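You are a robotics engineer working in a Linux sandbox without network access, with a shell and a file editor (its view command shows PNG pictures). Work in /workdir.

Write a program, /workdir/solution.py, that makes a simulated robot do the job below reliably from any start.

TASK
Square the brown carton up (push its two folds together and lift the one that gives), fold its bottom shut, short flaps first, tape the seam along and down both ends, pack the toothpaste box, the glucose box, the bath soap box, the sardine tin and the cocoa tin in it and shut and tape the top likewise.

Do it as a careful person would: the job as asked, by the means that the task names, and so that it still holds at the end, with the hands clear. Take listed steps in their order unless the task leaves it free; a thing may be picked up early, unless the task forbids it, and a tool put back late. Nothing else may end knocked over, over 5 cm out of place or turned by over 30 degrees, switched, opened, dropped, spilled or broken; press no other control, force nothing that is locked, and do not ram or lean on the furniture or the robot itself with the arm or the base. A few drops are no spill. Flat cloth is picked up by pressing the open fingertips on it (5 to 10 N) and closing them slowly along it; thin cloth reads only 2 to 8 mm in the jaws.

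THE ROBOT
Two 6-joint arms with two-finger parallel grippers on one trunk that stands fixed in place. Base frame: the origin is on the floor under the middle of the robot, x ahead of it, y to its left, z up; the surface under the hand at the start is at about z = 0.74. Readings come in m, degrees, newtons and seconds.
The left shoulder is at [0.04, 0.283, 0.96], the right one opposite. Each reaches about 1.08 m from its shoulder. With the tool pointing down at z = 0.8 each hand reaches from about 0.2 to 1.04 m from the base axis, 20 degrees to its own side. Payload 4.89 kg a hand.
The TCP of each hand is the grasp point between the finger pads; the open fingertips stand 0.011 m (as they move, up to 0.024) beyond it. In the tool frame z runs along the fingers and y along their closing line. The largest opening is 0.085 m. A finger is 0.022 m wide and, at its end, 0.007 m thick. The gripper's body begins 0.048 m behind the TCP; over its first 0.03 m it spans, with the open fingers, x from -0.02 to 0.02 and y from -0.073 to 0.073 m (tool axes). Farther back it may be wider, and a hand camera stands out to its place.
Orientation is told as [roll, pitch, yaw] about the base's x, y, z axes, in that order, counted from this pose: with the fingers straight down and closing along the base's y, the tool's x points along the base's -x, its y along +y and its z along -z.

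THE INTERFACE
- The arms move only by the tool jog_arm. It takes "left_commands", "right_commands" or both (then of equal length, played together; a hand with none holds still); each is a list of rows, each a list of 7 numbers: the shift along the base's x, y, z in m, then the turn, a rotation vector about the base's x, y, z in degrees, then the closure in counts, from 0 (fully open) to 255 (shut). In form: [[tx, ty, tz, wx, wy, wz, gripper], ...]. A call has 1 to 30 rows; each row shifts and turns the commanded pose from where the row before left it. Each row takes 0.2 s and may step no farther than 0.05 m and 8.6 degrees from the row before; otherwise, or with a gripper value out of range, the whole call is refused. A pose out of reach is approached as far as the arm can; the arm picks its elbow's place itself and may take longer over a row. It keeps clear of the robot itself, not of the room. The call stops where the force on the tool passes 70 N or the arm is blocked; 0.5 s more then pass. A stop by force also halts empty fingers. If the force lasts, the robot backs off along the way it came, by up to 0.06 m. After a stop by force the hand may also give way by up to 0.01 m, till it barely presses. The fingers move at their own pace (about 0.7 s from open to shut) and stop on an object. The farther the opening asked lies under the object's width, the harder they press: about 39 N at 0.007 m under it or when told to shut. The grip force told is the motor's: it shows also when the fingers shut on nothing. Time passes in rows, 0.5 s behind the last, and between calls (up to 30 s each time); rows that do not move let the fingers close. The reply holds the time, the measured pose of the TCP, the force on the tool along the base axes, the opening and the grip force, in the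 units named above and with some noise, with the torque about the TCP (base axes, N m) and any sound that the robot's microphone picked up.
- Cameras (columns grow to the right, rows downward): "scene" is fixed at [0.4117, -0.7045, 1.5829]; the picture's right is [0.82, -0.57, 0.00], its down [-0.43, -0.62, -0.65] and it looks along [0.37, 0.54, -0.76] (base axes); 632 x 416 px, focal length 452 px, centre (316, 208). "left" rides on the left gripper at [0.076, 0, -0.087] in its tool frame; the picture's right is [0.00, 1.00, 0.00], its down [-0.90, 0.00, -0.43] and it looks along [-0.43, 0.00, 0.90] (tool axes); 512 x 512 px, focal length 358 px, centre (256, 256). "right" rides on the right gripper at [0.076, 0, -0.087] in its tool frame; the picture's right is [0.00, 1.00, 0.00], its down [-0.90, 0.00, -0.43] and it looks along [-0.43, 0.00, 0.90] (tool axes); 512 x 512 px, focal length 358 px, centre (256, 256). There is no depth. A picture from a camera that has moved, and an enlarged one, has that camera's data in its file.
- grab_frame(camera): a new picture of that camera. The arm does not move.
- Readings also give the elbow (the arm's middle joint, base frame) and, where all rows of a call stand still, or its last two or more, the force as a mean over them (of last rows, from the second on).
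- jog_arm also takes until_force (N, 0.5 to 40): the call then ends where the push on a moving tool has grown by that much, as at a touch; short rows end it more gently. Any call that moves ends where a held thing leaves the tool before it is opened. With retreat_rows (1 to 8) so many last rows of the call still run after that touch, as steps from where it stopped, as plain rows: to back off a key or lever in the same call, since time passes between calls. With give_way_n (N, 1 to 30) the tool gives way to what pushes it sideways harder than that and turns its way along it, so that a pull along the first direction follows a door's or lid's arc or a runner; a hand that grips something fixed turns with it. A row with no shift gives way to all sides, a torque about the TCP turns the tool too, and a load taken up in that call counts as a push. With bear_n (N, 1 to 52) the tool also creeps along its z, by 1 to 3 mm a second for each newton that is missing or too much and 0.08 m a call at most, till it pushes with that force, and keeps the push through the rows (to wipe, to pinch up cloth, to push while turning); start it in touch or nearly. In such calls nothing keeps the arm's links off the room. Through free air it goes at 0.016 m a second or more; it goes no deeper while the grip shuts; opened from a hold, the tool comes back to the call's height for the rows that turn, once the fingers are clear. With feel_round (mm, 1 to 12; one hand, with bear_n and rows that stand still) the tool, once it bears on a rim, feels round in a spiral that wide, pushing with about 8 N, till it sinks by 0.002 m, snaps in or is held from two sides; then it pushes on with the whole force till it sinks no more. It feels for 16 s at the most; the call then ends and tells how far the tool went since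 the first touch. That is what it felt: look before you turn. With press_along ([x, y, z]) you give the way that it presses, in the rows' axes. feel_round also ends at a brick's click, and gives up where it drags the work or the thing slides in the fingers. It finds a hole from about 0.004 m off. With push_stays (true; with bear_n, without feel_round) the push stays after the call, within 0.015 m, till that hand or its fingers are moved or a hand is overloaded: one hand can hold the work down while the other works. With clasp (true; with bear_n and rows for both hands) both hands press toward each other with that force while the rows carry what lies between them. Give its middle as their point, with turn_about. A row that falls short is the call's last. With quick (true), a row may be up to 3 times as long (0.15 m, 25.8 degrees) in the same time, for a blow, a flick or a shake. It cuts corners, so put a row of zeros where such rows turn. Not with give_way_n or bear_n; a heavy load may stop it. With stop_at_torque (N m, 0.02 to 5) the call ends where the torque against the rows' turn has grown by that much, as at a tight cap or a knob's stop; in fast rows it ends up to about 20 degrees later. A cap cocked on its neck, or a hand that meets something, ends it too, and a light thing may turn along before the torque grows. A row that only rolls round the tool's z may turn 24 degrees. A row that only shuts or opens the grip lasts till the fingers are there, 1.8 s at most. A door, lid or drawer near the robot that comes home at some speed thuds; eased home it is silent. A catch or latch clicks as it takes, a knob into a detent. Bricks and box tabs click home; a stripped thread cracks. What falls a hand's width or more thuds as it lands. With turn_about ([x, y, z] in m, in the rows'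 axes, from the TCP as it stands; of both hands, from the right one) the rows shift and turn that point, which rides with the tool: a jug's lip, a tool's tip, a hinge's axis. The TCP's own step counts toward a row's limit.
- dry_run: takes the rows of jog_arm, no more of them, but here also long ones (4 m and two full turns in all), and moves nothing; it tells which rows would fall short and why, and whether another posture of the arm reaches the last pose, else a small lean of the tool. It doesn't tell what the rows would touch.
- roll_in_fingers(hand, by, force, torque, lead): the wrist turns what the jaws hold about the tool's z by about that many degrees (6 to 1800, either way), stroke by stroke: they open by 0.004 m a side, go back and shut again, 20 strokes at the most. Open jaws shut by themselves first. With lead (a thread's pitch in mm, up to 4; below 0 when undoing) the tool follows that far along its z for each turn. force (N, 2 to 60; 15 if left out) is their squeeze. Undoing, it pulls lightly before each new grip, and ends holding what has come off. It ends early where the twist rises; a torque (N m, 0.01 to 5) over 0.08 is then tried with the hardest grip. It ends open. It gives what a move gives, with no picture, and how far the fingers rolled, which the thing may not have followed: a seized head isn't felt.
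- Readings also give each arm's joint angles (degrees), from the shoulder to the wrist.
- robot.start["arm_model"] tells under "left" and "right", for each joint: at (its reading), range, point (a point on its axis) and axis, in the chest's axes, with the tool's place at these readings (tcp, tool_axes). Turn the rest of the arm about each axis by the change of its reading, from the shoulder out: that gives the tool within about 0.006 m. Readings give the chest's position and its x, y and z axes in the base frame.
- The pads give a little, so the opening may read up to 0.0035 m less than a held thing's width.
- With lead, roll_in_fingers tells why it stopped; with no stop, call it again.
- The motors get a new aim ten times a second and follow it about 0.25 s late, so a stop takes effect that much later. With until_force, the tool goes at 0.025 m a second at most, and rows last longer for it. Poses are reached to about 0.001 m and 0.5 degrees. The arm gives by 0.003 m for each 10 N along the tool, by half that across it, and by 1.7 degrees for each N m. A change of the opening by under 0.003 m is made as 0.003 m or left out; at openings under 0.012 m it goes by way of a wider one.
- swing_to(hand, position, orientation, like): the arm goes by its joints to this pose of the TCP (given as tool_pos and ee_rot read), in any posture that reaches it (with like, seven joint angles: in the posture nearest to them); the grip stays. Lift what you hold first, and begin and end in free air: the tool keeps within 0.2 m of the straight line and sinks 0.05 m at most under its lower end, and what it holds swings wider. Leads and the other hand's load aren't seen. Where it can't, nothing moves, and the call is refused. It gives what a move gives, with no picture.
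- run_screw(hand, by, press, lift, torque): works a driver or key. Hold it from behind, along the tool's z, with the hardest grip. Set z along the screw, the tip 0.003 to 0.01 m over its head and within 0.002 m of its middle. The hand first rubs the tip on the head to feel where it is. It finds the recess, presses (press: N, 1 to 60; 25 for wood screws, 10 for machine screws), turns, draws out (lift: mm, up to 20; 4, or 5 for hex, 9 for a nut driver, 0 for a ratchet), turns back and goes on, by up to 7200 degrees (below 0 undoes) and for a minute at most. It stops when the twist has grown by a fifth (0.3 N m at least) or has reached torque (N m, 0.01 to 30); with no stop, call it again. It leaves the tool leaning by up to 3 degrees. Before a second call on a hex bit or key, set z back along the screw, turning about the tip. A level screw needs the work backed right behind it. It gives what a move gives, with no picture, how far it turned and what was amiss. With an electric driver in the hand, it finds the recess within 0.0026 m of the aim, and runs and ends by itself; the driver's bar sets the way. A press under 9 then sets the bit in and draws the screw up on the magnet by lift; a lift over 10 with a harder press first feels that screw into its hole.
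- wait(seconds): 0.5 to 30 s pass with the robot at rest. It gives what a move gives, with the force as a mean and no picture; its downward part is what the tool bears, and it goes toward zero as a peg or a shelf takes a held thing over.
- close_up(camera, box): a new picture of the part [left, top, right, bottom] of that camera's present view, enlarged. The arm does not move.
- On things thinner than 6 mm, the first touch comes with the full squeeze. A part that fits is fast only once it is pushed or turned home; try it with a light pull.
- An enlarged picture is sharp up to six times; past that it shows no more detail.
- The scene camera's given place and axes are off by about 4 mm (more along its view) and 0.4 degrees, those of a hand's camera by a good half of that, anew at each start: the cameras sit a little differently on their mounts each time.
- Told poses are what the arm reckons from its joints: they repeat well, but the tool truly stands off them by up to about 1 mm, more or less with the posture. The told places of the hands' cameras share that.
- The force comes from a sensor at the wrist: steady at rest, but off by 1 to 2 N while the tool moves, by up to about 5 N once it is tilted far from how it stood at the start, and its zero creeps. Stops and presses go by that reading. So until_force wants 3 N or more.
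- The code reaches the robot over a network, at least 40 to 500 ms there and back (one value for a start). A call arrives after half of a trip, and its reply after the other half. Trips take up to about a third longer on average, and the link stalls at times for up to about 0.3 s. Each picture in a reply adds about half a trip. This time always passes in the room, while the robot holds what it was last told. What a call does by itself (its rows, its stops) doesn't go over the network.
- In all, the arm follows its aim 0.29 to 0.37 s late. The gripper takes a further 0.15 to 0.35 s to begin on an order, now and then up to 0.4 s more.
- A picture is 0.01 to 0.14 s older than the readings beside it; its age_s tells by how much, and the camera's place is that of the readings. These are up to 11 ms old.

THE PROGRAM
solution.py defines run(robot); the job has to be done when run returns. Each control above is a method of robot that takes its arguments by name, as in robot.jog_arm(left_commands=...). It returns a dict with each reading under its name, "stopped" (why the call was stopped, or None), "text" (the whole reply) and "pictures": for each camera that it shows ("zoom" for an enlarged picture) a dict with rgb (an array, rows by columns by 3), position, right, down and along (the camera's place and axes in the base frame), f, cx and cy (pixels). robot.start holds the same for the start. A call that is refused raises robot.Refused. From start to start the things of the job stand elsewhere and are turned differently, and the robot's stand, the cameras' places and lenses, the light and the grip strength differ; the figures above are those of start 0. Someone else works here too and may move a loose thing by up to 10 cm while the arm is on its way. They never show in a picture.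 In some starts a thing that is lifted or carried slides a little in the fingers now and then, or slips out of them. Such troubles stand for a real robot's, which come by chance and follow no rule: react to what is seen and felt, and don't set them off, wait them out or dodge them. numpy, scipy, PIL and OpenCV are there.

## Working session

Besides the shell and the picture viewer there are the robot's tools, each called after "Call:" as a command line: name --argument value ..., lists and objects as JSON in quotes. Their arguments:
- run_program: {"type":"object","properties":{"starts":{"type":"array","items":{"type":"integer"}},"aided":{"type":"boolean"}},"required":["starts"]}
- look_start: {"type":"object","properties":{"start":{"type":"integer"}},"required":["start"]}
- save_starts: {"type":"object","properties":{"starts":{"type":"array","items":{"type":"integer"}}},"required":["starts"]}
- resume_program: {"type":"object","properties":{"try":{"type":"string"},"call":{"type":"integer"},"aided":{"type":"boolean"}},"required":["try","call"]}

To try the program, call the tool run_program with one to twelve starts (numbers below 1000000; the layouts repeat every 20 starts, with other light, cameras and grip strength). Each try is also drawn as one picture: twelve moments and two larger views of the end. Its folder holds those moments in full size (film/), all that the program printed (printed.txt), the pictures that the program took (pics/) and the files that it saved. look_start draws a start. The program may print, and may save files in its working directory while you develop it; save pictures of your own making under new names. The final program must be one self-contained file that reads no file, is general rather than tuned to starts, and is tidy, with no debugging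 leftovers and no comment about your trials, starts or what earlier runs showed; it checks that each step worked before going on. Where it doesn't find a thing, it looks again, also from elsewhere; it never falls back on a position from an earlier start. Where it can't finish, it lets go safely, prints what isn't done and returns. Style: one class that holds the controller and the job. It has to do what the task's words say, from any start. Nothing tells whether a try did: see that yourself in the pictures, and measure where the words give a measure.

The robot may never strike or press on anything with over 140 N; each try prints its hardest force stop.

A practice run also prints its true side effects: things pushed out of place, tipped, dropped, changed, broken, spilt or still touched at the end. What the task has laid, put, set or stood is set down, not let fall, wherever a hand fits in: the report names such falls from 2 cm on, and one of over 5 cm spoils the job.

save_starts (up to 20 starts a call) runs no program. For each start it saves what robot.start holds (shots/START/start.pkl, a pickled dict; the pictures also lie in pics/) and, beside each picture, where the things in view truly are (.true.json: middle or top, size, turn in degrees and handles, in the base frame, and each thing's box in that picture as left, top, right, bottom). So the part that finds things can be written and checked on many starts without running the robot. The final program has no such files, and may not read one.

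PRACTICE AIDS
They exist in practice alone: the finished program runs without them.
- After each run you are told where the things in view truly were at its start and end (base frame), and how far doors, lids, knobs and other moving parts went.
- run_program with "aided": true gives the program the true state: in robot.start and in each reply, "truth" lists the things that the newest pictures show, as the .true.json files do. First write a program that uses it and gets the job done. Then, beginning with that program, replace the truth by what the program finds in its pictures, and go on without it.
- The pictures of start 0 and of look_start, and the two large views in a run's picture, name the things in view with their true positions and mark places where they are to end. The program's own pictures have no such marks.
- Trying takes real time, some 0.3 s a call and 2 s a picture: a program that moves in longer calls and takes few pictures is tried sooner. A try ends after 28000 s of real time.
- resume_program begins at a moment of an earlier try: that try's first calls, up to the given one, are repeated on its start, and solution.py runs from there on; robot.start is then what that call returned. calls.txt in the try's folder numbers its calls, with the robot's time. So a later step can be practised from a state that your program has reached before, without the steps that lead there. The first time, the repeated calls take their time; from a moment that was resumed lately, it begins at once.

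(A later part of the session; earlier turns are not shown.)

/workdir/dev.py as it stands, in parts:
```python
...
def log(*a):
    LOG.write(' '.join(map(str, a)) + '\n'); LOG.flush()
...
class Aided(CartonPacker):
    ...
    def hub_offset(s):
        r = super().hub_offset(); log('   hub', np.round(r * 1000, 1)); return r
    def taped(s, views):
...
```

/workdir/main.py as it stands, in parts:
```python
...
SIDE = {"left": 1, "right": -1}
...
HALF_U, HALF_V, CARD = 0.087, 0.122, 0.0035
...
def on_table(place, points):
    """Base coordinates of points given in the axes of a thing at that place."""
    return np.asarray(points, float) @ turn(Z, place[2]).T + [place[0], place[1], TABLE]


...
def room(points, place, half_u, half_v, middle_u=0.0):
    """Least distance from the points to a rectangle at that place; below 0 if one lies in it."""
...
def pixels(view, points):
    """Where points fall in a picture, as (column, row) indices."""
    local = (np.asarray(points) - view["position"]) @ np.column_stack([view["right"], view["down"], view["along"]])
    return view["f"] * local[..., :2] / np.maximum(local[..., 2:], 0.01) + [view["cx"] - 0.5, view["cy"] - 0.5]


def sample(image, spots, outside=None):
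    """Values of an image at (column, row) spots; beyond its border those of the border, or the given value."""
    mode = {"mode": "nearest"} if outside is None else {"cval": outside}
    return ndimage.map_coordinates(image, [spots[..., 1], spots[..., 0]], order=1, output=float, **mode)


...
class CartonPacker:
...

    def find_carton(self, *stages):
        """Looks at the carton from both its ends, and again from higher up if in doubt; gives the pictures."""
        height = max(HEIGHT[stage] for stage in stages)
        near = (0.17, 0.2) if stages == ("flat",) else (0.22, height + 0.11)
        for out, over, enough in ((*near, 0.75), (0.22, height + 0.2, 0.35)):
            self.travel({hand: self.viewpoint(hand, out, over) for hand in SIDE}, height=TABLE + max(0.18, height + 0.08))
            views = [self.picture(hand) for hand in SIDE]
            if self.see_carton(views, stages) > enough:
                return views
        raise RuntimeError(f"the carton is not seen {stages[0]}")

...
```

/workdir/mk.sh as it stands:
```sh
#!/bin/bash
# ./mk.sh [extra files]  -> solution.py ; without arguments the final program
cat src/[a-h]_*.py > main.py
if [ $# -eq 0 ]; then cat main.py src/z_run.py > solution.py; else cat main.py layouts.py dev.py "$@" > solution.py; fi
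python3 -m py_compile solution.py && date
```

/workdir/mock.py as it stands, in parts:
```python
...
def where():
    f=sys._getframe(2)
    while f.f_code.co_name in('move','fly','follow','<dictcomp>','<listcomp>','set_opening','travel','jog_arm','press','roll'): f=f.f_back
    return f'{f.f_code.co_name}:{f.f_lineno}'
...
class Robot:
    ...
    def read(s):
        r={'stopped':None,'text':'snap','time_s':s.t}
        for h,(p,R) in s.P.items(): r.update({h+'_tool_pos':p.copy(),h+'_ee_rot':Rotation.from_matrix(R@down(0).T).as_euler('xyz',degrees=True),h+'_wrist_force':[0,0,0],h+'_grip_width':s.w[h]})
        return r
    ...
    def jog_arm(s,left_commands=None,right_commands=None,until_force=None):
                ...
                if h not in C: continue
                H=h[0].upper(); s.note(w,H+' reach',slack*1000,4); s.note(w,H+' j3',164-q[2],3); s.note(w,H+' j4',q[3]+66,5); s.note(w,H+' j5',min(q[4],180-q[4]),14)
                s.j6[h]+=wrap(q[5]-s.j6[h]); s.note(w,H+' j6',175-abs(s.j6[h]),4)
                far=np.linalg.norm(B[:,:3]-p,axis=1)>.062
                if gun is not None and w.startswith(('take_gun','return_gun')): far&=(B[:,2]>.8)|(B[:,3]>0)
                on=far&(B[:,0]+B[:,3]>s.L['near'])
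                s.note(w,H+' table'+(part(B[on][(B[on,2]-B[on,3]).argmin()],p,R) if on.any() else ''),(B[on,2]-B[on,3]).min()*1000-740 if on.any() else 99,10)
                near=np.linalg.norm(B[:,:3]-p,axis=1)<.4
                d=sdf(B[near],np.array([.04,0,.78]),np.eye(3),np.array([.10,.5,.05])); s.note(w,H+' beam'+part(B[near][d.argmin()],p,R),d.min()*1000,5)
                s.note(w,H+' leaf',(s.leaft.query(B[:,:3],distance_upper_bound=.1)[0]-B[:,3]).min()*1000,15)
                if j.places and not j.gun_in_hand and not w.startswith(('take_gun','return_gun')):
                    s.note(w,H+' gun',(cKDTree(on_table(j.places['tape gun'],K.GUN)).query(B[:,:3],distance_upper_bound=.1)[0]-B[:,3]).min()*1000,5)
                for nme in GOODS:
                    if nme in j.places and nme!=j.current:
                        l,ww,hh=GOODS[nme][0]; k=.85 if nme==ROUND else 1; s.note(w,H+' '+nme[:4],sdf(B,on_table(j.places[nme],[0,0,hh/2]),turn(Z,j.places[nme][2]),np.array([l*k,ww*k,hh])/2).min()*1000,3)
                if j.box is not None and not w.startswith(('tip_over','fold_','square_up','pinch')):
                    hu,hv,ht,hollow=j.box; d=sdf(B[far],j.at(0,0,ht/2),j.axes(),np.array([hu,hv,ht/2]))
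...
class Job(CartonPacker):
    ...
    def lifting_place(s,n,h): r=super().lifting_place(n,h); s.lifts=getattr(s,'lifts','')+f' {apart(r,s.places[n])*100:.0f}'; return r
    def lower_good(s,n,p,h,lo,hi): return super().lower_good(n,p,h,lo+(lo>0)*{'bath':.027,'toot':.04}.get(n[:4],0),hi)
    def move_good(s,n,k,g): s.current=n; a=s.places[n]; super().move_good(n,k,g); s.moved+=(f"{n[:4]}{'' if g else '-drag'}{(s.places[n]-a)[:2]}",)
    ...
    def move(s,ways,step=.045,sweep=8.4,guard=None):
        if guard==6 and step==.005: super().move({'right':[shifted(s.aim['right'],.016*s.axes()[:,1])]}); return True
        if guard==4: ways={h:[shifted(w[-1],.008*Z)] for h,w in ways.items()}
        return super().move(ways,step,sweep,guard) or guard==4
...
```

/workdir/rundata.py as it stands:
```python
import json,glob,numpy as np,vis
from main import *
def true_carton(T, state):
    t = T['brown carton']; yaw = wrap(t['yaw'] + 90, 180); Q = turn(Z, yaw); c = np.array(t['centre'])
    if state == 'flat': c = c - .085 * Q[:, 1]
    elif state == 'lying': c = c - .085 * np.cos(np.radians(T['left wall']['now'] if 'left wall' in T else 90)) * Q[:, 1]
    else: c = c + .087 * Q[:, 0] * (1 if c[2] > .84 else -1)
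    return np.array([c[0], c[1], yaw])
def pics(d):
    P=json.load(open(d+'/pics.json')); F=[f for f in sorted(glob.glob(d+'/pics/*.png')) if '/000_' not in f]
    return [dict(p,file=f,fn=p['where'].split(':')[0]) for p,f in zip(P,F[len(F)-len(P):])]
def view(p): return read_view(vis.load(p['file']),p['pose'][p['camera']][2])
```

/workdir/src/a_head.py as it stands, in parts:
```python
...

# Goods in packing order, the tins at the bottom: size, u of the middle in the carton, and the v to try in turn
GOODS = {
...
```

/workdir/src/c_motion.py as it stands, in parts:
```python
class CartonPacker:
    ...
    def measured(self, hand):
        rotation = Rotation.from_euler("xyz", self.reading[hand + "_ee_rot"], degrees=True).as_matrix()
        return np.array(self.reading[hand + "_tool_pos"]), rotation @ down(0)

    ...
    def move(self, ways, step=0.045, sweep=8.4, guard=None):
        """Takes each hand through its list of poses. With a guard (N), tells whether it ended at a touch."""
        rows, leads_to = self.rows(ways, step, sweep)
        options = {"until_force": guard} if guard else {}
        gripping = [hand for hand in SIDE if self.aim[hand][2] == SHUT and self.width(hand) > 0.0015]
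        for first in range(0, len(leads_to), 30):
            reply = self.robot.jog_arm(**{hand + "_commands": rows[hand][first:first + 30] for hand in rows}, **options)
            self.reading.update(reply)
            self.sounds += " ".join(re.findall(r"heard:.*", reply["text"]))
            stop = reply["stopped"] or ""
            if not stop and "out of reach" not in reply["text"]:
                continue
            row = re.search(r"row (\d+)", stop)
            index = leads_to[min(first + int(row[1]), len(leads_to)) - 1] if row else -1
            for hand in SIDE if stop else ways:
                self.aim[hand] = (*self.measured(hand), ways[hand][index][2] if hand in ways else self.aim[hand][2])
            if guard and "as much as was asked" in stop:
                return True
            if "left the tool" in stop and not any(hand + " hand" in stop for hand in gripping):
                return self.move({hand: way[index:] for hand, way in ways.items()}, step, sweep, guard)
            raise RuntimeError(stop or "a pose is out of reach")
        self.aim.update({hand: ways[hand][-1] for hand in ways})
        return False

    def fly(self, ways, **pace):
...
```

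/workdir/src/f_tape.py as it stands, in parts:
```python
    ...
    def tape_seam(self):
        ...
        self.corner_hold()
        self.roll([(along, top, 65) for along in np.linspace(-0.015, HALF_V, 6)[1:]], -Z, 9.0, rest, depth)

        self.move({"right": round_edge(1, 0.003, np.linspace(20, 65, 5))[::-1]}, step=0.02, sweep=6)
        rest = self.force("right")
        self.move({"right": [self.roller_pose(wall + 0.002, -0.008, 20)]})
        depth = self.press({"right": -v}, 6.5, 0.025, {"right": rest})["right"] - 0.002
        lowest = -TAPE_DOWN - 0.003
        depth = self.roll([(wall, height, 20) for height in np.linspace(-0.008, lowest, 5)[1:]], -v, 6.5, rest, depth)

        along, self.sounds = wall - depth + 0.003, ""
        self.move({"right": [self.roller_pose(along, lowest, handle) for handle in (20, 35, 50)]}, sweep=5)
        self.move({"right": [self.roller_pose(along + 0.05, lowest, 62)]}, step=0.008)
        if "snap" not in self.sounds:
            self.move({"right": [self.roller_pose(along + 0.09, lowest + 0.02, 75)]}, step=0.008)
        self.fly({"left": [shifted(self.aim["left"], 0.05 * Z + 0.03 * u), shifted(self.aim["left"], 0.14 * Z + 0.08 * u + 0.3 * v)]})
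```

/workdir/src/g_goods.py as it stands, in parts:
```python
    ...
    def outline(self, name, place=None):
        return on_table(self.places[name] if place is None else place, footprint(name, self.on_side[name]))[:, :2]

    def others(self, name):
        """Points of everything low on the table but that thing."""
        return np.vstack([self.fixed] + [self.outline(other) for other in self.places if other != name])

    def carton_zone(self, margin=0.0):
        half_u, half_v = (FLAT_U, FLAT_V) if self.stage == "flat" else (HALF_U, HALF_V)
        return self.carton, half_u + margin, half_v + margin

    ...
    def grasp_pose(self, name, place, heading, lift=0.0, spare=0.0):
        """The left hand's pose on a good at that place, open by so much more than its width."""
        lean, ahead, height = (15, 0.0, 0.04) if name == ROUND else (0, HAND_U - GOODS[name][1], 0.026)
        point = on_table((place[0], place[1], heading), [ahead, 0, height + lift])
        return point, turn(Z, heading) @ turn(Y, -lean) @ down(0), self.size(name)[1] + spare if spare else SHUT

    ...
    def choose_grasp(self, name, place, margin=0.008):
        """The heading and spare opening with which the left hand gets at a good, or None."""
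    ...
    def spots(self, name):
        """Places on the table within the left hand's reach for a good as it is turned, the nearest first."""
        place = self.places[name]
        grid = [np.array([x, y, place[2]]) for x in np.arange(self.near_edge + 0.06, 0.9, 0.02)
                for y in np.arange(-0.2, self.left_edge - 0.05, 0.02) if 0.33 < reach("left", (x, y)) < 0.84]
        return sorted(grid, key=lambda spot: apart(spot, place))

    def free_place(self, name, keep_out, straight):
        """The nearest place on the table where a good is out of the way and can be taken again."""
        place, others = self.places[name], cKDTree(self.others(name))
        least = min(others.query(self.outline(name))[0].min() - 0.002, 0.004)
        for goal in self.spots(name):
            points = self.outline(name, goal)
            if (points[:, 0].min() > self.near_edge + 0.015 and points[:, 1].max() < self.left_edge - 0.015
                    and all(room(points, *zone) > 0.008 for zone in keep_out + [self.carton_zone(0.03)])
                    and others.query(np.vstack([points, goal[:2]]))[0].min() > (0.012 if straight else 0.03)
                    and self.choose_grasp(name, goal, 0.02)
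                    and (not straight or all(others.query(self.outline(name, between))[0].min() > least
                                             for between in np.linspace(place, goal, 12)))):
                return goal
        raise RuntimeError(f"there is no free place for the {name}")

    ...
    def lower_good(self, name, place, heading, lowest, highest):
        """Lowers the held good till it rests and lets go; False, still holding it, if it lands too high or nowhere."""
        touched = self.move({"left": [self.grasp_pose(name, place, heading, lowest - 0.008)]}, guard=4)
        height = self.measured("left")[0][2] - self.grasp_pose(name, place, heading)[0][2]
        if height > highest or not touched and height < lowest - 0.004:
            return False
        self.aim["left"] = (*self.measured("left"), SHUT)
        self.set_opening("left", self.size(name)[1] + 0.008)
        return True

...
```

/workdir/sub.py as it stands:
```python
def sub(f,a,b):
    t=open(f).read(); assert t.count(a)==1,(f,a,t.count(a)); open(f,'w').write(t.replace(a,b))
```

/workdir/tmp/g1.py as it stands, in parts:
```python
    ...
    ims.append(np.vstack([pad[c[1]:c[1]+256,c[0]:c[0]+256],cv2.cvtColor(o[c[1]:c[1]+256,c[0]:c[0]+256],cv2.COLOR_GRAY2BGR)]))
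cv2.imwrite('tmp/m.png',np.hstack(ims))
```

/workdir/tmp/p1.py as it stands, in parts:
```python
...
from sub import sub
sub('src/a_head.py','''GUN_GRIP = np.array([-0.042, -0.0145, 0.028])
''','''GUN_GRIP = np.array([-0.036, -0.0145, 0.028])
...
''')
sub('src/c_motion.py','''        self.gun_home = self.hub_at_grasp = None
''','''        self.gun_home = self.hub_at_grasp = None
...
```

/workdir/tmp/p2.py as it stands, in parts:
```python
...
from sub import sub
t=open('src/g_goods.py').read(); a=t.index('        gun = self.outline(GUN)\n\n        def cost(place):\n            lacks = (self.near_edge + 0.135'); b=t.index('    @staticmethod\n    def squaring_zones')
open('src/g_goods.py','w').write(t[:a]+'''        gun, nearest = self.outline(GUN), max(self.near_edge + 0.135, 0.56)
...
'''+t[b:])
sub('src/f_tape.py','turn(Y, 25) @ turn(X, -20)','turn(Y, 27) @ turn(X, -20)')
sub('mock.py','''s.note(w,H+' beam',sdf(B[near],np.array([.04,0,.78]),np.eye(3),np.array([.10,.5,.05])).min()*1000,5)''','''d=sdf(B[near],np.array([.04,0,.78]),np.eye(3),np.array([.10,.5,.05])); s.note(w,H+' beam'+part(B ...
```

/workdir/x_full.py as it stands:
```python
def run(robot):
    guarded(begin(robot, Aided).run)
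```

View /workdir/runs/023_start26/film.png

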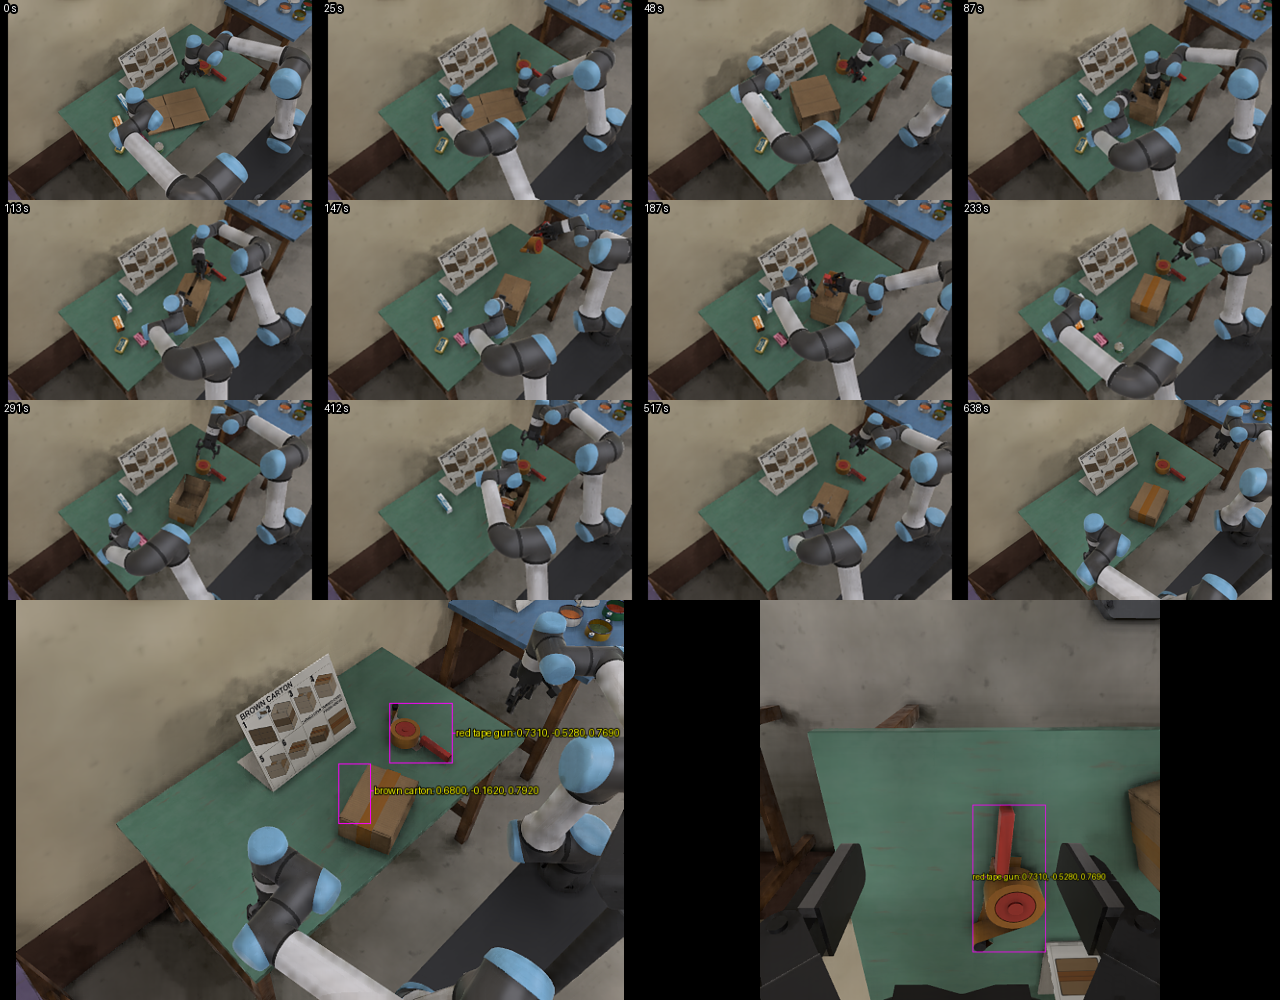

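```bash
cd /workdir; cat > tmp/p3.py <<'E'
import sys; sys.path.insert(0,'.')
from sub import sub
t=open('src/g_goods.py').read(); a=t.index('        least = min(others.query'); b=t.index('        raise RuntimeError(f"there is no free place')
open('src/g_goods.py','w').write(t[:a]+'''
        def clearances(spot):
            return np.array([others.query(self.outline(name, spot))[0].min(), room(spot[None], *self.carton_zone())])

        least = np.minimum(clearances(place) - 0.002, [0.004, 0.0 if self.stage == "flat" else 0.075])
        for goal in self.spots(name):
            points = self.outline(name, goal)
            if (points[:, 0].min() > self.near_edge + 0.015 and points[:, 1].max() < self.left_edge - 0.015
                    and all(room(points, *zone) > 0.008 for zone in keep_out + [self.carton_zone(0.03)])
                    and others.query(np.vstack([points, goal[:2]]))[0].min() > (0.012 if straight else 0.03)
                    and self.choose_grasp(name, goal, 0.014)
                    and (not straight or all((clearances(spot) > least).all() for spot in np.linspace(place, goal, 12)))):
                return goal
'''+t[b:])
sub('dev.py',"""o += f" M{np.linalg.norm(r['right_ft_torque']):.2f}\"""","""o += f" M{np.linalg.norm(r['right_ft_torque']):.2f} g{r['right_grip_force']:.0f}\"""")
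sub('dev.py',"log('   hub', np.round(r * 1000, 1))","log('   hub', np.round(r * 1000, 1), f'sag {s.sag:.1f}')")
E
python3 tmp/p3.py; ./mk.sh; OMP_NUM_THREADS=1 python3 mock.py 0 1 6 7 8 12 15 18 2>&1 | grep -v "^The carton" | cut -c1-170; ./mk.sh x_full.py
```

```text
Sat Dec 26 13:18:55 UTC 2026
0 t=622 calls=269 edge 0.51 work [ 0.645 -0.15 ] bath[0.03 0.04] coco[0.145 0.23 ] flat[-0.04   0.04   4.288] sard-drag[-0.106  0.095] lifts 4 23 0 4 11
1 t=588 calls=252 edge 0.46 work [ 0.59 -0.2 ] flat[-0.02 -0.02  0.  ] gluc-drag[-0.044  0.026] lifts 3 8 7 10 2
6 t=569 calls=244 edge 0.46 work [ 0.595 -0.2  ] toot-drag[-0.081  0.024] lifts 22 0 15 2 4
7 t=582 calls=252 edge 0.41 work [ 0.575 -0.21 ] gluc[-0.     0.097] bath-drag[-0.266  0.194] lifts 4 6 13 8 3
8 t=590 calls=258 edge 0.51 work [ 0.64 -0.15] bath[-0.091  0.241] flat[-0.04  0.02  0.  ] toot-drag[-0.041  0.037] lifts 3 5 0 14 4
12 t=563 calls=243 edge 0.46 work [ 0.595 -0.21 ] toot-drag[-0.008  0.012] lifts 4 3 13 5 2
15 t=625 calls=276 edge 0.46 work [ 0.595 -0.2  ] sard[-0.009  0.036] gluc[0.045 0.012] coco[0.116 0.148] flat[-0.02   0.02   8.466] toot-drag[-0.1    0.061] lifts 14 2 1
18 t=607 calls=263 edge 0.46 work [ 0.595 -0.2  ] coco[0.007 0.266] gluc-drag[0.029 0.035] flat[-0.04   0.02  12.458] toot-drag[-0.084  0.046] lifts 6 4 6 3 4
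flat square_up:645 R gun 1 3@8
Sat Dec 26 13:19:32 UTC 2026
```

Call:
run_program --starts '[35,23,22,27]' --aided true

```text
start 35: the program ran to its end; ended at 761 s after 371 calls; force stops 0; side effects: none; picture: runs/026_start35/film.png
truly, at the start (base frame, m): brown carton middle [0.677, -0.285, 0.742], turned -107.0 degrees; toothpaste box middle [0.88, -0.057, 0.757], turned -133.0 degrees; brown carton inside top [0.634, -0.272, 0.828], turned -107.0 degrees; glucose box middle [0.714, -0.01, 0.76], turned 178.0 degrees; bath soap box middle [0.68, 0.129, 0.756], turned 145.0 degrees; sardine tin middle [0.529, 0.026, 0.753], turned -101.0 degrees; cocoa tin middle [0.504, -0.086, 0.762], turned 95.0 degrees; brown carton back wall middle [0.628, -0.448, 0.752], turned to 178.0 degrees (shut 90.0, open 0.0); brown carton back bottom flap middle [0.538, -0.421, 0.752], turned to 0.0 degrees (shut 90.0, open 0.0); brown carton right wall middle [0.618, -0.481, 0.745], turned to 2.0 degrees (shut 90.0, open 0.0); brown carton back top flap middle [0.718, -0.475, 0.752], turned to 0.0 degrees (shut 90.0, open 0.0); brown carton right bottom flap middle [0.532, -0.455, 0.745], turned to -0.0 degrees (shut 90.0, open 0.0); brown carton right top flap middle [0.704, -0.507, 0.745], turned to -0.0 degrees (shut 90.0, open 0.0); brown carton front bottom flap middle [0.587, -0.258, 0.742], turned to 0.0 degrees (shut 90.0, open 0.0); brown carton left wall middle [0.687, -0.251, 0.749], turned to 2.0 degrees (shut 90.0, open 0.0); brown carton front top flap middle [0.766, -0.312, 0.742], turned to 0.0 degrees (shut 90.0, open 0.0)
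truly, at the end (base frame, m): brown carton middle [0.674, -0.173, 0.792], turned -71.0 degrees; red tape gun middle [0.677, -0.703, 0.769], turned 9.0 degrees
truly, parts that move: brown carton back wall turns from 90 (shut) to 0 (open) degrees: 178 at the start, 45 to 178 on the way, 90.4 at the end; brown carton back bottom flap turns from 90 (shut) to 0 (open) degrees: 0 at the start, 0 to 90.3 on the way, 90 at the end; brown carton right wall turns from 90 (shut) to 0 (open) degrees: 2 at the start, 2 to 135 on the way, 89.6 at the end; brown carton back top flap turns from 90 (shut) to 0 (open) degrees: 0 at the start, -1.7 to 90.3 on the way, 90.1 at the end; brown carton right bottom flap turns from 90 (shut) to 0 (open) degrees: -0 at the start, -0 to 94.4 on the way, 89.7 at the end; brown carton right top flap turns from 90 (shut) to 0 (open) degrees: -0 at the start, -0 to 92.8 on the way, 89.9 at the end; brown carton front bottom flap turns from 90 (shut) to 0 (open) degrees: 0 at the start, -0.2 to 90.3 on the way, 90 at the end; brown carton left wall turns from 90 (shut) to 0 (open) degrees: 2 at the start, 2 to 135 on the way, 89.6 at the end
The carton is packed and taped.

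start 23: the program ran to its end; ended at 722 s after 380 calls; force stops 0; side effects: none; picture: runs/026_start23/film.png
truly, at the start (base frame, m): brown carton middle [0.642, -0.214, 0.742], turned -86.0 degrees; toothpaste box middle [0.7, 0.159, 0.757], turned -20.0 degrees; brown carton inside top [0.598, -0.217, 0.828], turned -86.0 degrees; glucose box middle [0.635, -0.016, 0.76], turned -37.0 degrees; bath soap box middle [0.513, -0.024, 0.756], turned 120.0 degrees; sardine tin middle [0.525, 0.12, 0.753], turned -135.0 degrees; cocoa tin middle [0.769, -0.032, 0.762], turned 43.0 degrees; brown carton back bottom flap middle [0.561, -0.39, 0.752], turned to 0.0 degrees (shut 90.0, open 0.0); brown carton back wall middle [0.655, -0.383, 0.752], turned to 178.0 degrees (shut 90.0, open 0.0); red tape gun middle [0.628, -0.581, 0.769], turned 23.0 degrees; brown carton back top flap middle [0.748, -0.376, 0.752], turned to 0.0 degrees (shut 90.0, open 0.0); brown carton front bottom flap middle [0.549, -0.221, 0.742], turned to 0.0 degrees (shut 90.0, open 0.0); brown carton left bottom flap middle [0.55, -0.185, 0.749], turned to 0.0 degrees (shut 90.0, open 0.0); brown carton left wall middle [0.64, -0.179, 0.749], turned to 2.0 degrees (shut 90.0, open 0.0); brown carton front top flap middle [0.736, -0.207, 0.742], turned to 0.0 degrees (shut 90.0, open 0.0); brown carton left top flap middle [0.729, -0.172, 0.749], turned to 0.0 degrees (shut 90.0, open 0.0)
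truly, at the end (base frame, m): brown carton middle [0.656, -0.179, 0.792], turned -68.0 degrees; red tape gun middle [0.628, -0.573, 0.769], turned 25.0 degrees; brown carton right wall middle [0.622, -0.325, 0.792], turned to 90.1 degrees (shut 90.0, open 0.0)
truly, parts that move: brown carton back bottom flap turns from 90 (shut) to 0 (open) degrees: 0 at the start, 0 to 90.3 on the way, 90 at the end; brown carton back wall turns from 90 (shut) to 0 (open) degrees: 178 at the start, 45 to 178 on the way, 89.9 at the end; brown carton back top flap turns from 90 (shut) to 0 (open) degrees: 0 at the start, -1.2 to 90.3 on the way, 90 at the end; brown carton front bottom flap turns from 90 (shut) to 0 (open) degrees: 0 at the start, 0 to 90.3 on the way, 90 at the end; brown carton left bottom flap turns from 90 (shut) to 0 (open) degrees: 0 at the start, 0 to 94 on the way, 89.7 at the end; brown carton left wall turns from 90 (shut) to 0 (open) degrees: 2 at the start, 2 to 135 on the way, 90.1 at the end; brown carton front top flap turns from 90 (shut) to 0 (open) degrees: 0 at the start, 0 to 90.3 on the way, 90.1 at the end; brown carton left top flap turns from 90 (shut) to 0 (open) degrees: 0 at the start, 0 to 93.4 on the way, 89.9 at the end
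Mishap: stopped in row 4 (left hand): the held thing left the tool; the commanded pose is now the measured one
Mishap: stopped in row 4 (left hand): the held thing left the tool; the commanded pose is now the measured one
Mishap: a pose is out of reach
The carton is packed and taped.

start 22: the program ran to its end; ended at 699 s after 328 calls; force stops 0; side effects: none; picture: runs/026_start22/film.png
truly, at the start (base frame, m): brown carton middle [0.532, -0.26, 0.742], turned -97.0 degrees; toothpaste box middle [0.693, 0.116, 0.757], turned -11.0 degrees; brown carton inside top [0.488, -0.255, 0.828], turned -97.0 degrees; glucose box middle [0.687, -0.085, 0.76], turned -41.0 degrees; bath soap box middle [0.502, -0.07, 0.756], turned -82.0 degrees; sardine tin middle [0.466, 0.06, 0.753], turned -57.0 degrees; cocoa tin middle [0.585, -0.065, 0.762], turned -73.0 degrees; brown carton back wall middle [0.512, -0.429, 0.752], turned to 178.0 degrees (shut 90.0, open 0.0); brown carton back bottom flap middle [0.419, -0.418, 0.752], turned to 0.0 degrees (shut 90.0, open 0.0); brown carton right wall middle [0.508, -0.464, 0.745], turned to 2.0 degrees (shut 90.0, open 0.0); brown carton right bottom flap middle [0.418, -0.453, 0.745], turned to -0.0 degrees (shut 90.0, open 0.0); brown carton back top flap middle [0.605, -0.44, 0.752], turned to 0.0 degrees (shut 90.0, open 0.0); brown carton right top flap middle [0.597, -0.475, 0.745], turned to -0.0 degrees (shut 90.0, open 0.0); brown carton front bottom flap middle [0.439, -0.249, 0.742], turned to 0.0 degrees (shut 90.0, open 0.0); brown carton left wall middle [0.537, -0.226, 0.749], turned to 2.0 degrees (shut 90.0, open 0.0); brown carton left bottom flap middle [0.447, -0.215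, 0.749], turned to 0.0 degrees (shut 90.0, open 0.0)
truly, at the end (base frame, m): brown carton middle [0.638, -0.205, 0.792], turned -70.0 degrees; red tape gun middle [0.614, -0.734, 0.769], turned 14.0 degrees; brown carton right top flap middle [0.583, -0.308, 0.839], turned to 89.9 degrees (shut 90.0, open 0.0); brown carton right wall middle [0.598, -0.349, 0.792], turned to 89.6 degrees (shut 90.0, open 0.0); brown carton back top flap middle [0.515, -0.25, 0.843], turned to 90.1 degrees (shut 90.0, open 0.0)
truly, parts that move: brown carton back wall turns from 90 (shut) to 0 (open) degrees: 178 at the start, 45 to 178 on the way, 90.4 at the end; brown carton back bottom flap turns from 90 (shut) to 0 (open) degrees: 0 at the start, 0 to 90.3 on the way, 90 at the end; brown carton right wall turns from 90 (shut) to 0 (open) degrees: 2 at the start, 2 to 135 on the way, 89.6 at the end; brown carton right bottom flap turns from 90 (shut) to 0 (open) degrees: -0 at the start, -0 to 92.2 on the way, 89.7 at the end; brown carton back top flap turns from 90 (shut) to 0 (open) degrees: 0 at the start, -1.6 to 90.3 on the way, 90.1 at the end; brown carton right top flap turns from 90 (shut) to 0 (open) degrees: -0 at the start, -0 to 90.8 on the way, 89.9 at the end; brown carton front bottom flap turns from 90 (shut) to 0 (open) degrees: 0 at the start, -0.1 to 90.3 on the way, 90 at the end; brown carton left wall turns from 90 (shut) to 0 (open) degrees: 2 at the start, 2 to 135 on the way, 89.6 at the end
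Mishap: a pose is out of reach
The carton is packed and taped.

start 27: the program ran to its end; ended at 633 s after 341 calls; force stops 0; side effects: none; picture: runs/026_start27/film.png
truly, at the start (base frame, m): brown carton middle [0.61, -0.265, 0.742], turned -90.0 degrees; toothpaste box middle [0.79, 0.049, 0.757], turned -100.0 degrees; brown carton inside top [0.565, -0.265, 0.828], turned -90.0 degrees; glucose box middle [0.561, -0.033, 0.76], turned 63.0 degrees; bath soap box middle [0.789, -0.092, 0.756], turned -105.0 degrees; sardine tin middle [0.673, 0.141, 0.753], turned 118.0 degrees; cocoa tin middle [0.467, 0.069, 0.762], turned 11.0 degrees; brown carton back wall middle [0.61, -0.435, 0.752], turned to 178.0 degrees (shut 90.0, open 0.0); brown carton back bottom flap middle [0.516, -0.435, 0.752], turned to 0.0 degrees (shut 90.0, open 0.0); brown carton front bottom flap middle [0.516, -0.265, 0.742], turned to 0.0 degrees (shut 90.0, open 0.0); brown carton left wall middle [0.61, -0.23, 0.749], turned to 2.0 degrees (shut 90.0, open 0.0); brown carton left bottom flap middle [0.52, -0.23, 0.749], turned to 0.0 degrees (shut 90.0, open 0.0); brown carton back top flap middle [0.704, -0.435, 0.752], turned to 0.0 degrees (shut 90.0, open 0.0); brown carton front top flap middle [0.704, -0.265, 0.742], turned to 0.0 degrees (shut 90.0, open 0.0); brown carton left top flap middle [0.7, -0.23, 0.749], turned to 0.0 degrees (shut 90.0, open 0.0); red tape gun middle [0.624, -0.701, 0.769], turned 10.0 degrees
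truly, at the end (base frame, m): brown carton middle [0.654, -0.186, 0.792], turned -71.0 degrees; red tape gun middle [0.628, -0.708, 0.769], turned 11.0 degrees; brown carton right wall middle [0.612, -0.33, 0.792], turned to 89.7 degrees (shut 90.0, open 0.0)
truly, parts that move: brown carton back wall turns from 90 (shut) to 0 (open) degrees: 178 at the start, 45 to 178 on the way, 90.3 at the end; brown carton back bottom flap turns from 90 (shut) to 0 (open) degrees: 0 at the start, 0 to 90.3 on the way, 90 at the end; brown carton front bottom flap turns from 90 (shut) to 0 (open) degrees: 0 at the start, 0 to 90.3 on the way, 90 at the end; brown carton left wall turns from 90 (shut) to 0 (open) degrees: 2 at the start, 2 to 135 on the way, 89.7 at the end; brown carton left bottom flap turns from 90 (shut) to 0 (open) degrees: 0 at the start, 0 to 93.4 on the way, 89.7 at the end; brown carton back top flap turns from 90 (shut) to 0 (open) degrees: 0 at the start, -0.5 to 90.3 on the way, 90 at the end; brown carton front top flap turns from 90 (shut) to 0 (open) degrees: 0 at the start, 0 to 90.3 on the way, 90.2 at the end; brown carton left top flap turns from 90 (shut) to 0 (open) degrees: 0 at the start, 0 to 91.9 on the way, 89.9 at the end
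Mishap: a pose is out of reach
The carton is packed and taped.
```

```bash
cd /workdir; for s in 35 23 22 27; do echo == $s; grep -E "MISHAP|  hub|  tape |##" runs/026_start$s/log.txt | grep -v "## heard: rip b" | sed 's/ b[bt]f=.*//; s/ L(.*R(/ R(/' | cut -c1-330; done
```

```text
== 35
   hub [ 0.9  0.6 -2.4] sag 0.0
   hub [ 1.6  0.3 -3.9] sag 0.0
   hub [ 2.2 -2.3 -3.2] sag 1.2
166 [304] tape_seam:964 R(500,10,1029) F(-4.7,9.1,-2.0) w22 M0.67 g22 ## heard: snap
   tape [0.66 0.65 0.67 0.69 0.69 0.69 0.71 0.76 0.77 0.77 0.74 0.73] [0.62 0.61 0.65 0.65] [0.75 0.77 0.72 0.71]
   hub [ 1.6  0.5 -2.1] sag 0.0
   hub [ 2.   0.3 -4.3] sag 0.0
   hub [ 2.6 -2.9 -2.5] sag 1.6
323 [665] roll:914 R(675,-490,887) F(-1.9,-1.7,-2.7) w22 M1.32 g22 ## heard: snap, rip
355 [714] roll:914 R(481,70,890) F(-6.7,11.3,-1.5) w22 M0.83 g22 ## heard: snap, rip
357 [718] tape_seam:964 R(504,7,946) F(-4.6,9.4,-1.1) w22 M0.60 g22 ## heard: snap
   tape [0.65 0.62 0.64 0.68 0.69 0.69 0.7  0.74 0.76 0.74 0.74 0.73] [0.7  0.67 0.67 0.61] [0.7  0.66 0.67 0.65]
== 23
   hub [ 0.7  5.7 -0. ] sag 0.0
   hub [0.1 5.2 0.8] sag 0.0
   hub [-0.5  4.1 -1.3] sag -0.7
159 [265] tape_seam:964 R(479,-13,1027) F(-0.1,2.8,-3.8) w22 M0.82 g30 ## heard: snap
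   tape [0.57 0.58 0.6  0.63 0.65 0.68 0.7  0.73 0.77 0.76 0.71 0.72] [0.65 0.66 0.66 0.66] [0.67 0.65 0.63 0.61]
   MISHAP RuntimeError('stopped in row 4 (left hand): the held thing left the tool; the commanded pose is now the measured one')
267 [503] put_in:1141 L(675,-9,988) F(-0.3,0.4,0.7) w0 STOP row 4 (left hand): the held thing left the tool; the commanded p ## heard: thud C(657,-181,792)y20t90 fbf=90 lbf=90
   MISHAP RuntimeError('stopped in row 4 (left hand): the held thing left the tool; the commanded pose is now the measured one')
   hub [1.6 5.8 0.2] sag 0.0
   hub [0.8 6.1 0.8] sag 0.0
   hub [ 0.9  4.4 -1.5] sag -0.6
333 [636] roll:914 R(682,-489,887) F(2.2,-4.7,-4.4) w22 M0.69 g30 ## heard: snap, rip
364 [680] roll:914 R(452,55,909) F(-0.7,5.5,-1.8) w22 M0.81 g31 ## right hand out of reach, approached as far as the arm can: row 2 (row 2: the arm would meet the robot's body; short by 0.005 m and 0.0 degrees) / heard: rip
   MISHAP RuntimeError('a pose is out of reach')
366 [688] return_gun:894 R(705,-587,1071) F(0.2,0.3,-4.4) w22 M0.27 g31 ## heard: rip, snap
   tape [0.56 0.57 0.61 0.63 0.67 0.69 0.73 0.76 0.76 0.76 0.72 0.71] [0.56 0.52 0.49 0.32] [0.63 0.62 0.61 0.6 ]
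== 22
   hub [ 1.5  1.8 -2.1] sag 0.0
   hub [ 1.6  1.1 -3.3] sag 0.0
   hub [2.9 0.  1.4] sag 0.8
143 [276] tape_seam:967 R(454,-11,1072) F(0.1,0.4,-4.1) w22 M0.28 g40 ## heard: snap
   tape [0.6  0.6  0.62 0.63 0.66 0.68 0.72 0.75 0.76 0.72 0.71 0.71] [0.56 0.53 0.53 0.51] [0.72 0.72 0.71 0.7 ]
   hub [ 1.6  1.8 -2.2] sag 0.0
   hub [ 1.5  1.5 -2.6] sag 0.0
   hub [3.7 0.4 0.4] sag 0.3
286 [613] roll:914 R(644,-520,899) F(2.3,-5.1,-5.3) w22 M0.68 g39 ## heard: snap, rip
312 [654] roll:914 R(436,40,919) F(-1.9,5.4,-1.8) w22 M0.77 g40 ## right hand out of reach, approached as far as the arm can: row 1 (row 1: the arm would meet the robot's body; short by 0.007 m and 0.0 degrees)
   MISHAP RuntimeError('a pose is out of reach')
314 [663] return_gun:894 R(663,-621,1070) F(0.5,0.4,-3.4) w22 M0.25 g40 ## heard: snap, rip, snap
   tape [0.59 0.58 0.62 0.64 0.67 0.7  0.72 0.74 0.75 0.74 0.72 0.73] [0.65 0.65 0.46 0.59] [0.68 0.64 0.66 0.66]
== 27
   hub [ 0.4 -2.6  0. ] sag 0.0
   hub [-0.1 -2.7 -0.2] sag 0.0
   hub [-0.8 -1.1  1.5] sag 0.1
129 [215] tape_seam:964 R(480,-9,1028) F(2.2,2.6,-3.0) w22 M0.63 g37 ## heard: snap
   tape [0.64 0.63 0.65 0.68 0.67 0.69 0.72 0.75 0.77 0.75 0.73 0.72] [0.63 0.63 0.62 0.65] [0.76 0.74 0.72 0.69]
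   hub [ 0.1 -2.1 -0.3] sag 0.0
   hub [ 0.3 -2.2 -0.5] sag 0.0
   hub [-0.5 -0.4  0.6] sag 0.2
290 [548] roll:914 R(656,-501,886) F(4.5,-5.2,-6.0) w22 M0.81 g36 ## heard: snap, rip
325 [592] roll:914 R(458,54,904) F(1.1,4.8,-2.5) w22 M0.77 g37 ## right hand out of reach, approached as far as the arm can: row 1 (row 1: the arm would meet the robot's body; short by 0.006 m and 0.0 degrees)
   MISHAP RuntimeError('a pose is out of reach')
327 [600] return_gun:894 R(674,-601,1069) F(1.2,-0.5,-4.4) w22 M0.29 g36 ## heard: rip, snap, rip, snap
   tape [0.7  0.6  0.62 0.64 0.66 0.68 0.7  0.74 0.76 0.73 0.71 0.73] [0.61 0.59 0.59 0.21] [0.71 0.68 0.67 0.65]
```

```bash
cd /workdir; cat > tmp/t5.py <<'E'
import sys; sys.path.insert(0,'.')
import rundata, numpy as np, cv2
from main import *
rows=[]
for d in sys.argv[1:]:
    P=[p for p in rundata.pics(d) if p['fn']=='find_carton'][-2:]; ims=[]
    for p in P:
        v=rundata.view(p); c=rundata.true_carton(p['truth'],'top') if 'centre' in p['truth'].get('brown carton',{}) else np.array(p['carton']); side=SIDE[p['camera']]
        uu,zz=np.meshgrid(np.linspace(-.06,.06,240),np.linspace(.12,-.01,260))
        pts=np.stack([uu,np.where(zz>.106,side*(HALF_V+.002-(zz-.106)),side*(HALF_V+.002)),np.minimum(zz,.106)],-1)
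        sp=pixels(v,on_table(c,pts)); im=np.stack([sample(v['rgb'][...,k],sp,0) for k in (2,1,0)],-1); im=np.clip(im*1.5,0,255).astype(np.uint8).copy()
        for z in range(0,110,10): y=int((.12-z/1000)*2000); cv2.line(im,(0,y),(20,y),(255,255,255),1); cv2.putText(im,str(z),(22,y+4),0,.35,(255,255,255))
        ims.append(im)
    rows.append(np.vstack(ims))
cv2.imwrite('tmp/m.png',np.hstack(rows))
E
python3 tmp/t5.py runs/026_start{35,23,22,27} runs/023_start{21,26}
```

```text
(no output)
```

View /workdir/tmp/m.png

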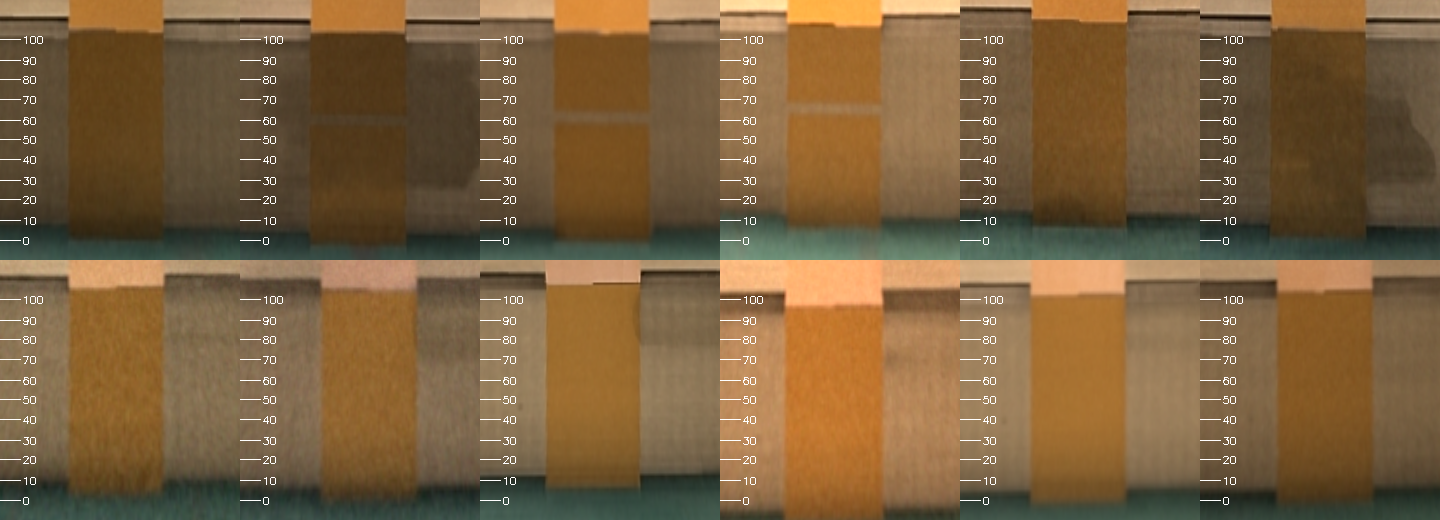

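```bash
cd /workdir; cat > tmp/p4.py <<'E'
import sys; sys.path.insert(0,'.')
from sub import sub
t=open('src/a_head.py').read(); a=t.index('# Goods in packing order'); b=t.index('ROUND = ')
open('src/a_head.py','w').write(t[:a]+'''# Goods in packing order: size, u of the middle in the carton, and the v to try in turn
GOODS = {
    "toothpaste box": ((0.150, 0.040, 0.034), 0.0, (-0.026, 0.046)),
    "glucose box": ((0.095, 0.050, 0.040), 0.021, (0.046, -0.026)),
    "bath soap box": ((0.085, 0.052, 0.033), 0.021, (-0.024, 0.046, -0.046)),
    "sardine tin": ((0.104, 0.056, 0.027), 0.021, (0.047, -0.024, -0.046)),
    "cocoa tin": ((0.054, 0.054, 0.044), 0.0, (-0.084, -0.089, 0.0)),
}
'''+t[b:])
sub('src/f_tape.py','''[(wall, height, 20) for height in np.linspace(-0.008, lowest, 5)[1:]]''','''np.linspace((wall, -0.008, 20), (wall, lowest, 32), 5)[1:]''')
sub('src/f_tape.py','''for handle in (20, 35, 50)]''','''for handle in (32, 41, 50)]''')
sub('src/c_motion.py','''                return self.move({hand: way[index:] for hand, way in ways.items()}, step, sweep, guard)
''','''                return self.move({hand: way[index:] for hand, way in ways.items()}, step, sweep, guard)
            short = max(map(float, re.findall(r"short by ([\\d.]+) m", reply["text"])), default=1.0)
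            if not stop and short < 0.01 and first + 30 >= len(leads_to):
                return False
''')
sub('src/g_goods.py','''        touched = self.move({"left": [self.grasp_pose(name, place, heading, lowest - 0.008)]}, guard=4)
        height = self.measured("left")[0][2] - self.grasp_pose(name, place, heading)[0][2]
''','''        height = np.inf
        for _ in range(4):
            touched = self.move({"left": [self.grasp_pose(name, place, heading, lowest - 0.008)]}, guard=4)
            before, height = height, self.measured("left")[0][2] - self.grasp_pose(name, place, heading)[0][2]
            if not touched or height < lowest + 0.008 or before - height < 0.003:
                break
''')
sub('mock.py',"{'bath':.027,'toot':.04}","{'bath':.034,'sard':.04}")
sub('mock.py',"np.array([.10,.5,.05])","np.array([.12,.5,.07])")
E
python3 tmp/p4.py; ./mk.sh; OMP_NUM_THREADS=1 python3 mock.py 2>&1 | grep -v "^The carton" | cut -c1-170
```

```text
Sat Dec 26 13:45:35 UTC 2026
0 t=616 calls=269 edge 0.51 work [ 0.645 -0.15 ] bath[0.03 0.04] coco[0.145 0.23 ] flat[-0.04   0.04   4.288] sard-drag[-0.106  0.075] lifts 8 23 3 6 0
1 t=584 calls=252 edge 0.46 work [ 0.59 -0.2 ] flat[-0.02 -0.02  0.  ] gluc-drag[-0.044  0.026] lifts 3 11 18 0 7
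2 t=596 calls=265 edge 0.36 work [ 0.56 -0.23] coco[-0.005  0.083] bath[0.037 0.208] gluc[0.032 0.045] lifts 2 4 3 18 3
3 t=584 calls=262 edge 0.36 work [ 0.575 -0.21 ] gluc[0.048 0.077] bath[-0.07   0.043] flat[-0.04  0.04  0.  ] lifts 0 2 23 4 4
4 t=556 calls=244 edge 0.36 work [ 0.575 -0.21 ] flat[-0.02  0.    0.  ] lifts 0 0 9 0 8
5 t=548 calls=238 edge 0.46 work [ 0.595 -0.2  ]  lifts 2 10 0 7 3
6 t=564 calls=244 edge 0.46 work [ 0.595 -0.2  ] toot-drag[-0.081  0.024] lifts 4 0 3 6 14
7 t=578 calls=252 edge 0.41 work [ 0.575 -0.21 ] gluc[-0.     0.097] bath-drag[-0.046  0.034] lifts 4 3 6 4 13
8 t=584 calls=258 edge 0.51 work [ 0.64 -0.15] bath[-0.091  0.241] flat[-0.04  0.02  0.  ] toot-drag[-0.021  0.117] lifts 4 2 9 8 0
9 t=541 calls=238 edge 0.46 work [ 0.595 -0.2  ]  lifts 13 3 7 5 5
10 t=545 calls=238 edge 0.37 work [ 0.575 -0.21 ]  lifts 5 8 7 0 14
11 t=579 calls=256 edge 0.51 work [ 0.64 -0.15] gluc[0.022 0.268] coco[0.173 0.03 ] lifts 7 14 0 13 4
12 t=556 calls=243 edge 0.46 work [ 0.595 -0.21 ] toot-drag[-0.008  0.012] lifts 0 0 5 3 12
13 t=551 calls=239 edge 0.42 work [ 0.575 -0.21 ]  lifts 6 0 5 5 14
14 t=542 calls=238 edge 0.41 work [ 0.56 -0.23]  lifts 5 3 5 2 16
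15 t=317 calls=150 edge 0.46 work [ 0.595 -0.2  ] sard[-0.009  0.036] gluc[0.045 0.012] coco[0.116 0.148] flat[-0.02   0.02   8.466] lifts
16 t=551 calls=238 edge 0.36 work [ 0.575 -0.21 ]  lifts 2 0 23 1 7
17 t=565 calls=244 edge 0.36 work [ 0.575 -0.21 ] flat[ 0.   -0.04  0.  ] lifts 0 8 10 0 11
18 t=602 calls=263 edge 0.46 work [ 0.595 -0.2  ] coco[0.007 0.266] gluc-drag[0.029 0.035] flat[-0.04   0.02  12.458] toot-drag[-0.044  0.146] lifts 11 4 3 16 11
19 t=545 calls=239 edge 0.36 work [ 0.575 -0.21 ]  lifts 2 0 20 0 13
flat square_up:648 R gun 2 3@8 4@3
flat swing:672 L coco 1 2@16
top open take_good:1077 L coco 1 2@10
top shut tape_seam:959 R beam[0.09,0.10,-0.24 r0.04] 2 -1@2 -1@14
top shut tape_seam:959 R beam[0.08,0.12,-0.24 r0.04] 10 -15@2 -15@14 0@3 0@4 0@7
top shut tape_seam:961 R beam[0.08,0.12,-0.24 r0.04] 2 -15@2 -15@14
top shut tape_seam:961 R beam[0.05,0.09,-0.25 r0.04] 8 -1@3 -1@4 -1@7 -1@10 -1@13
top shut tape_seam:962 R beam[0.08,0.12,-0.24 r0.04] 2 -13@2 -13@14
top shut tape_seam:962 R beam[0.05,0.09,-0.25 r0.04] 8 1@3 1@4 1@7 1@10 1@13
top shut tape_seam:964 R beam[0.08,0.11,-0.24 r0.04] 2 -14@2 -14@14
top shut tape_seam:964 R beam[0.09,0.11,-0.24 r0.04] 10 -13@2 -13@14 2@3 2@4 2@7
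top shut tape_seam:964 R beam[0.10,0.10,-0.24 r0.04] 10 -13@2 -13@14 2@3 2@4 2@7
top shut tape_seam:964 R beam[0.10,0.09,-0.24 r0.04] 10 -12@2 -12@14 3@3 3@4 3@7
top shut tape_seam:964 R beam[0.05,0.08,-0.25 r0.04] 8 1@3 1@4 1@7 1@10 1@13
top shut tape_seam:967 R beam[0.10,0.09,-0.24 r0.04] 10 -12@2 -12@14 3@3 3@4 3@7
top shut tape_seam:967 R beam[0.11,0.08,-0.24 r0.04] 2 -8@2 -8@14
```

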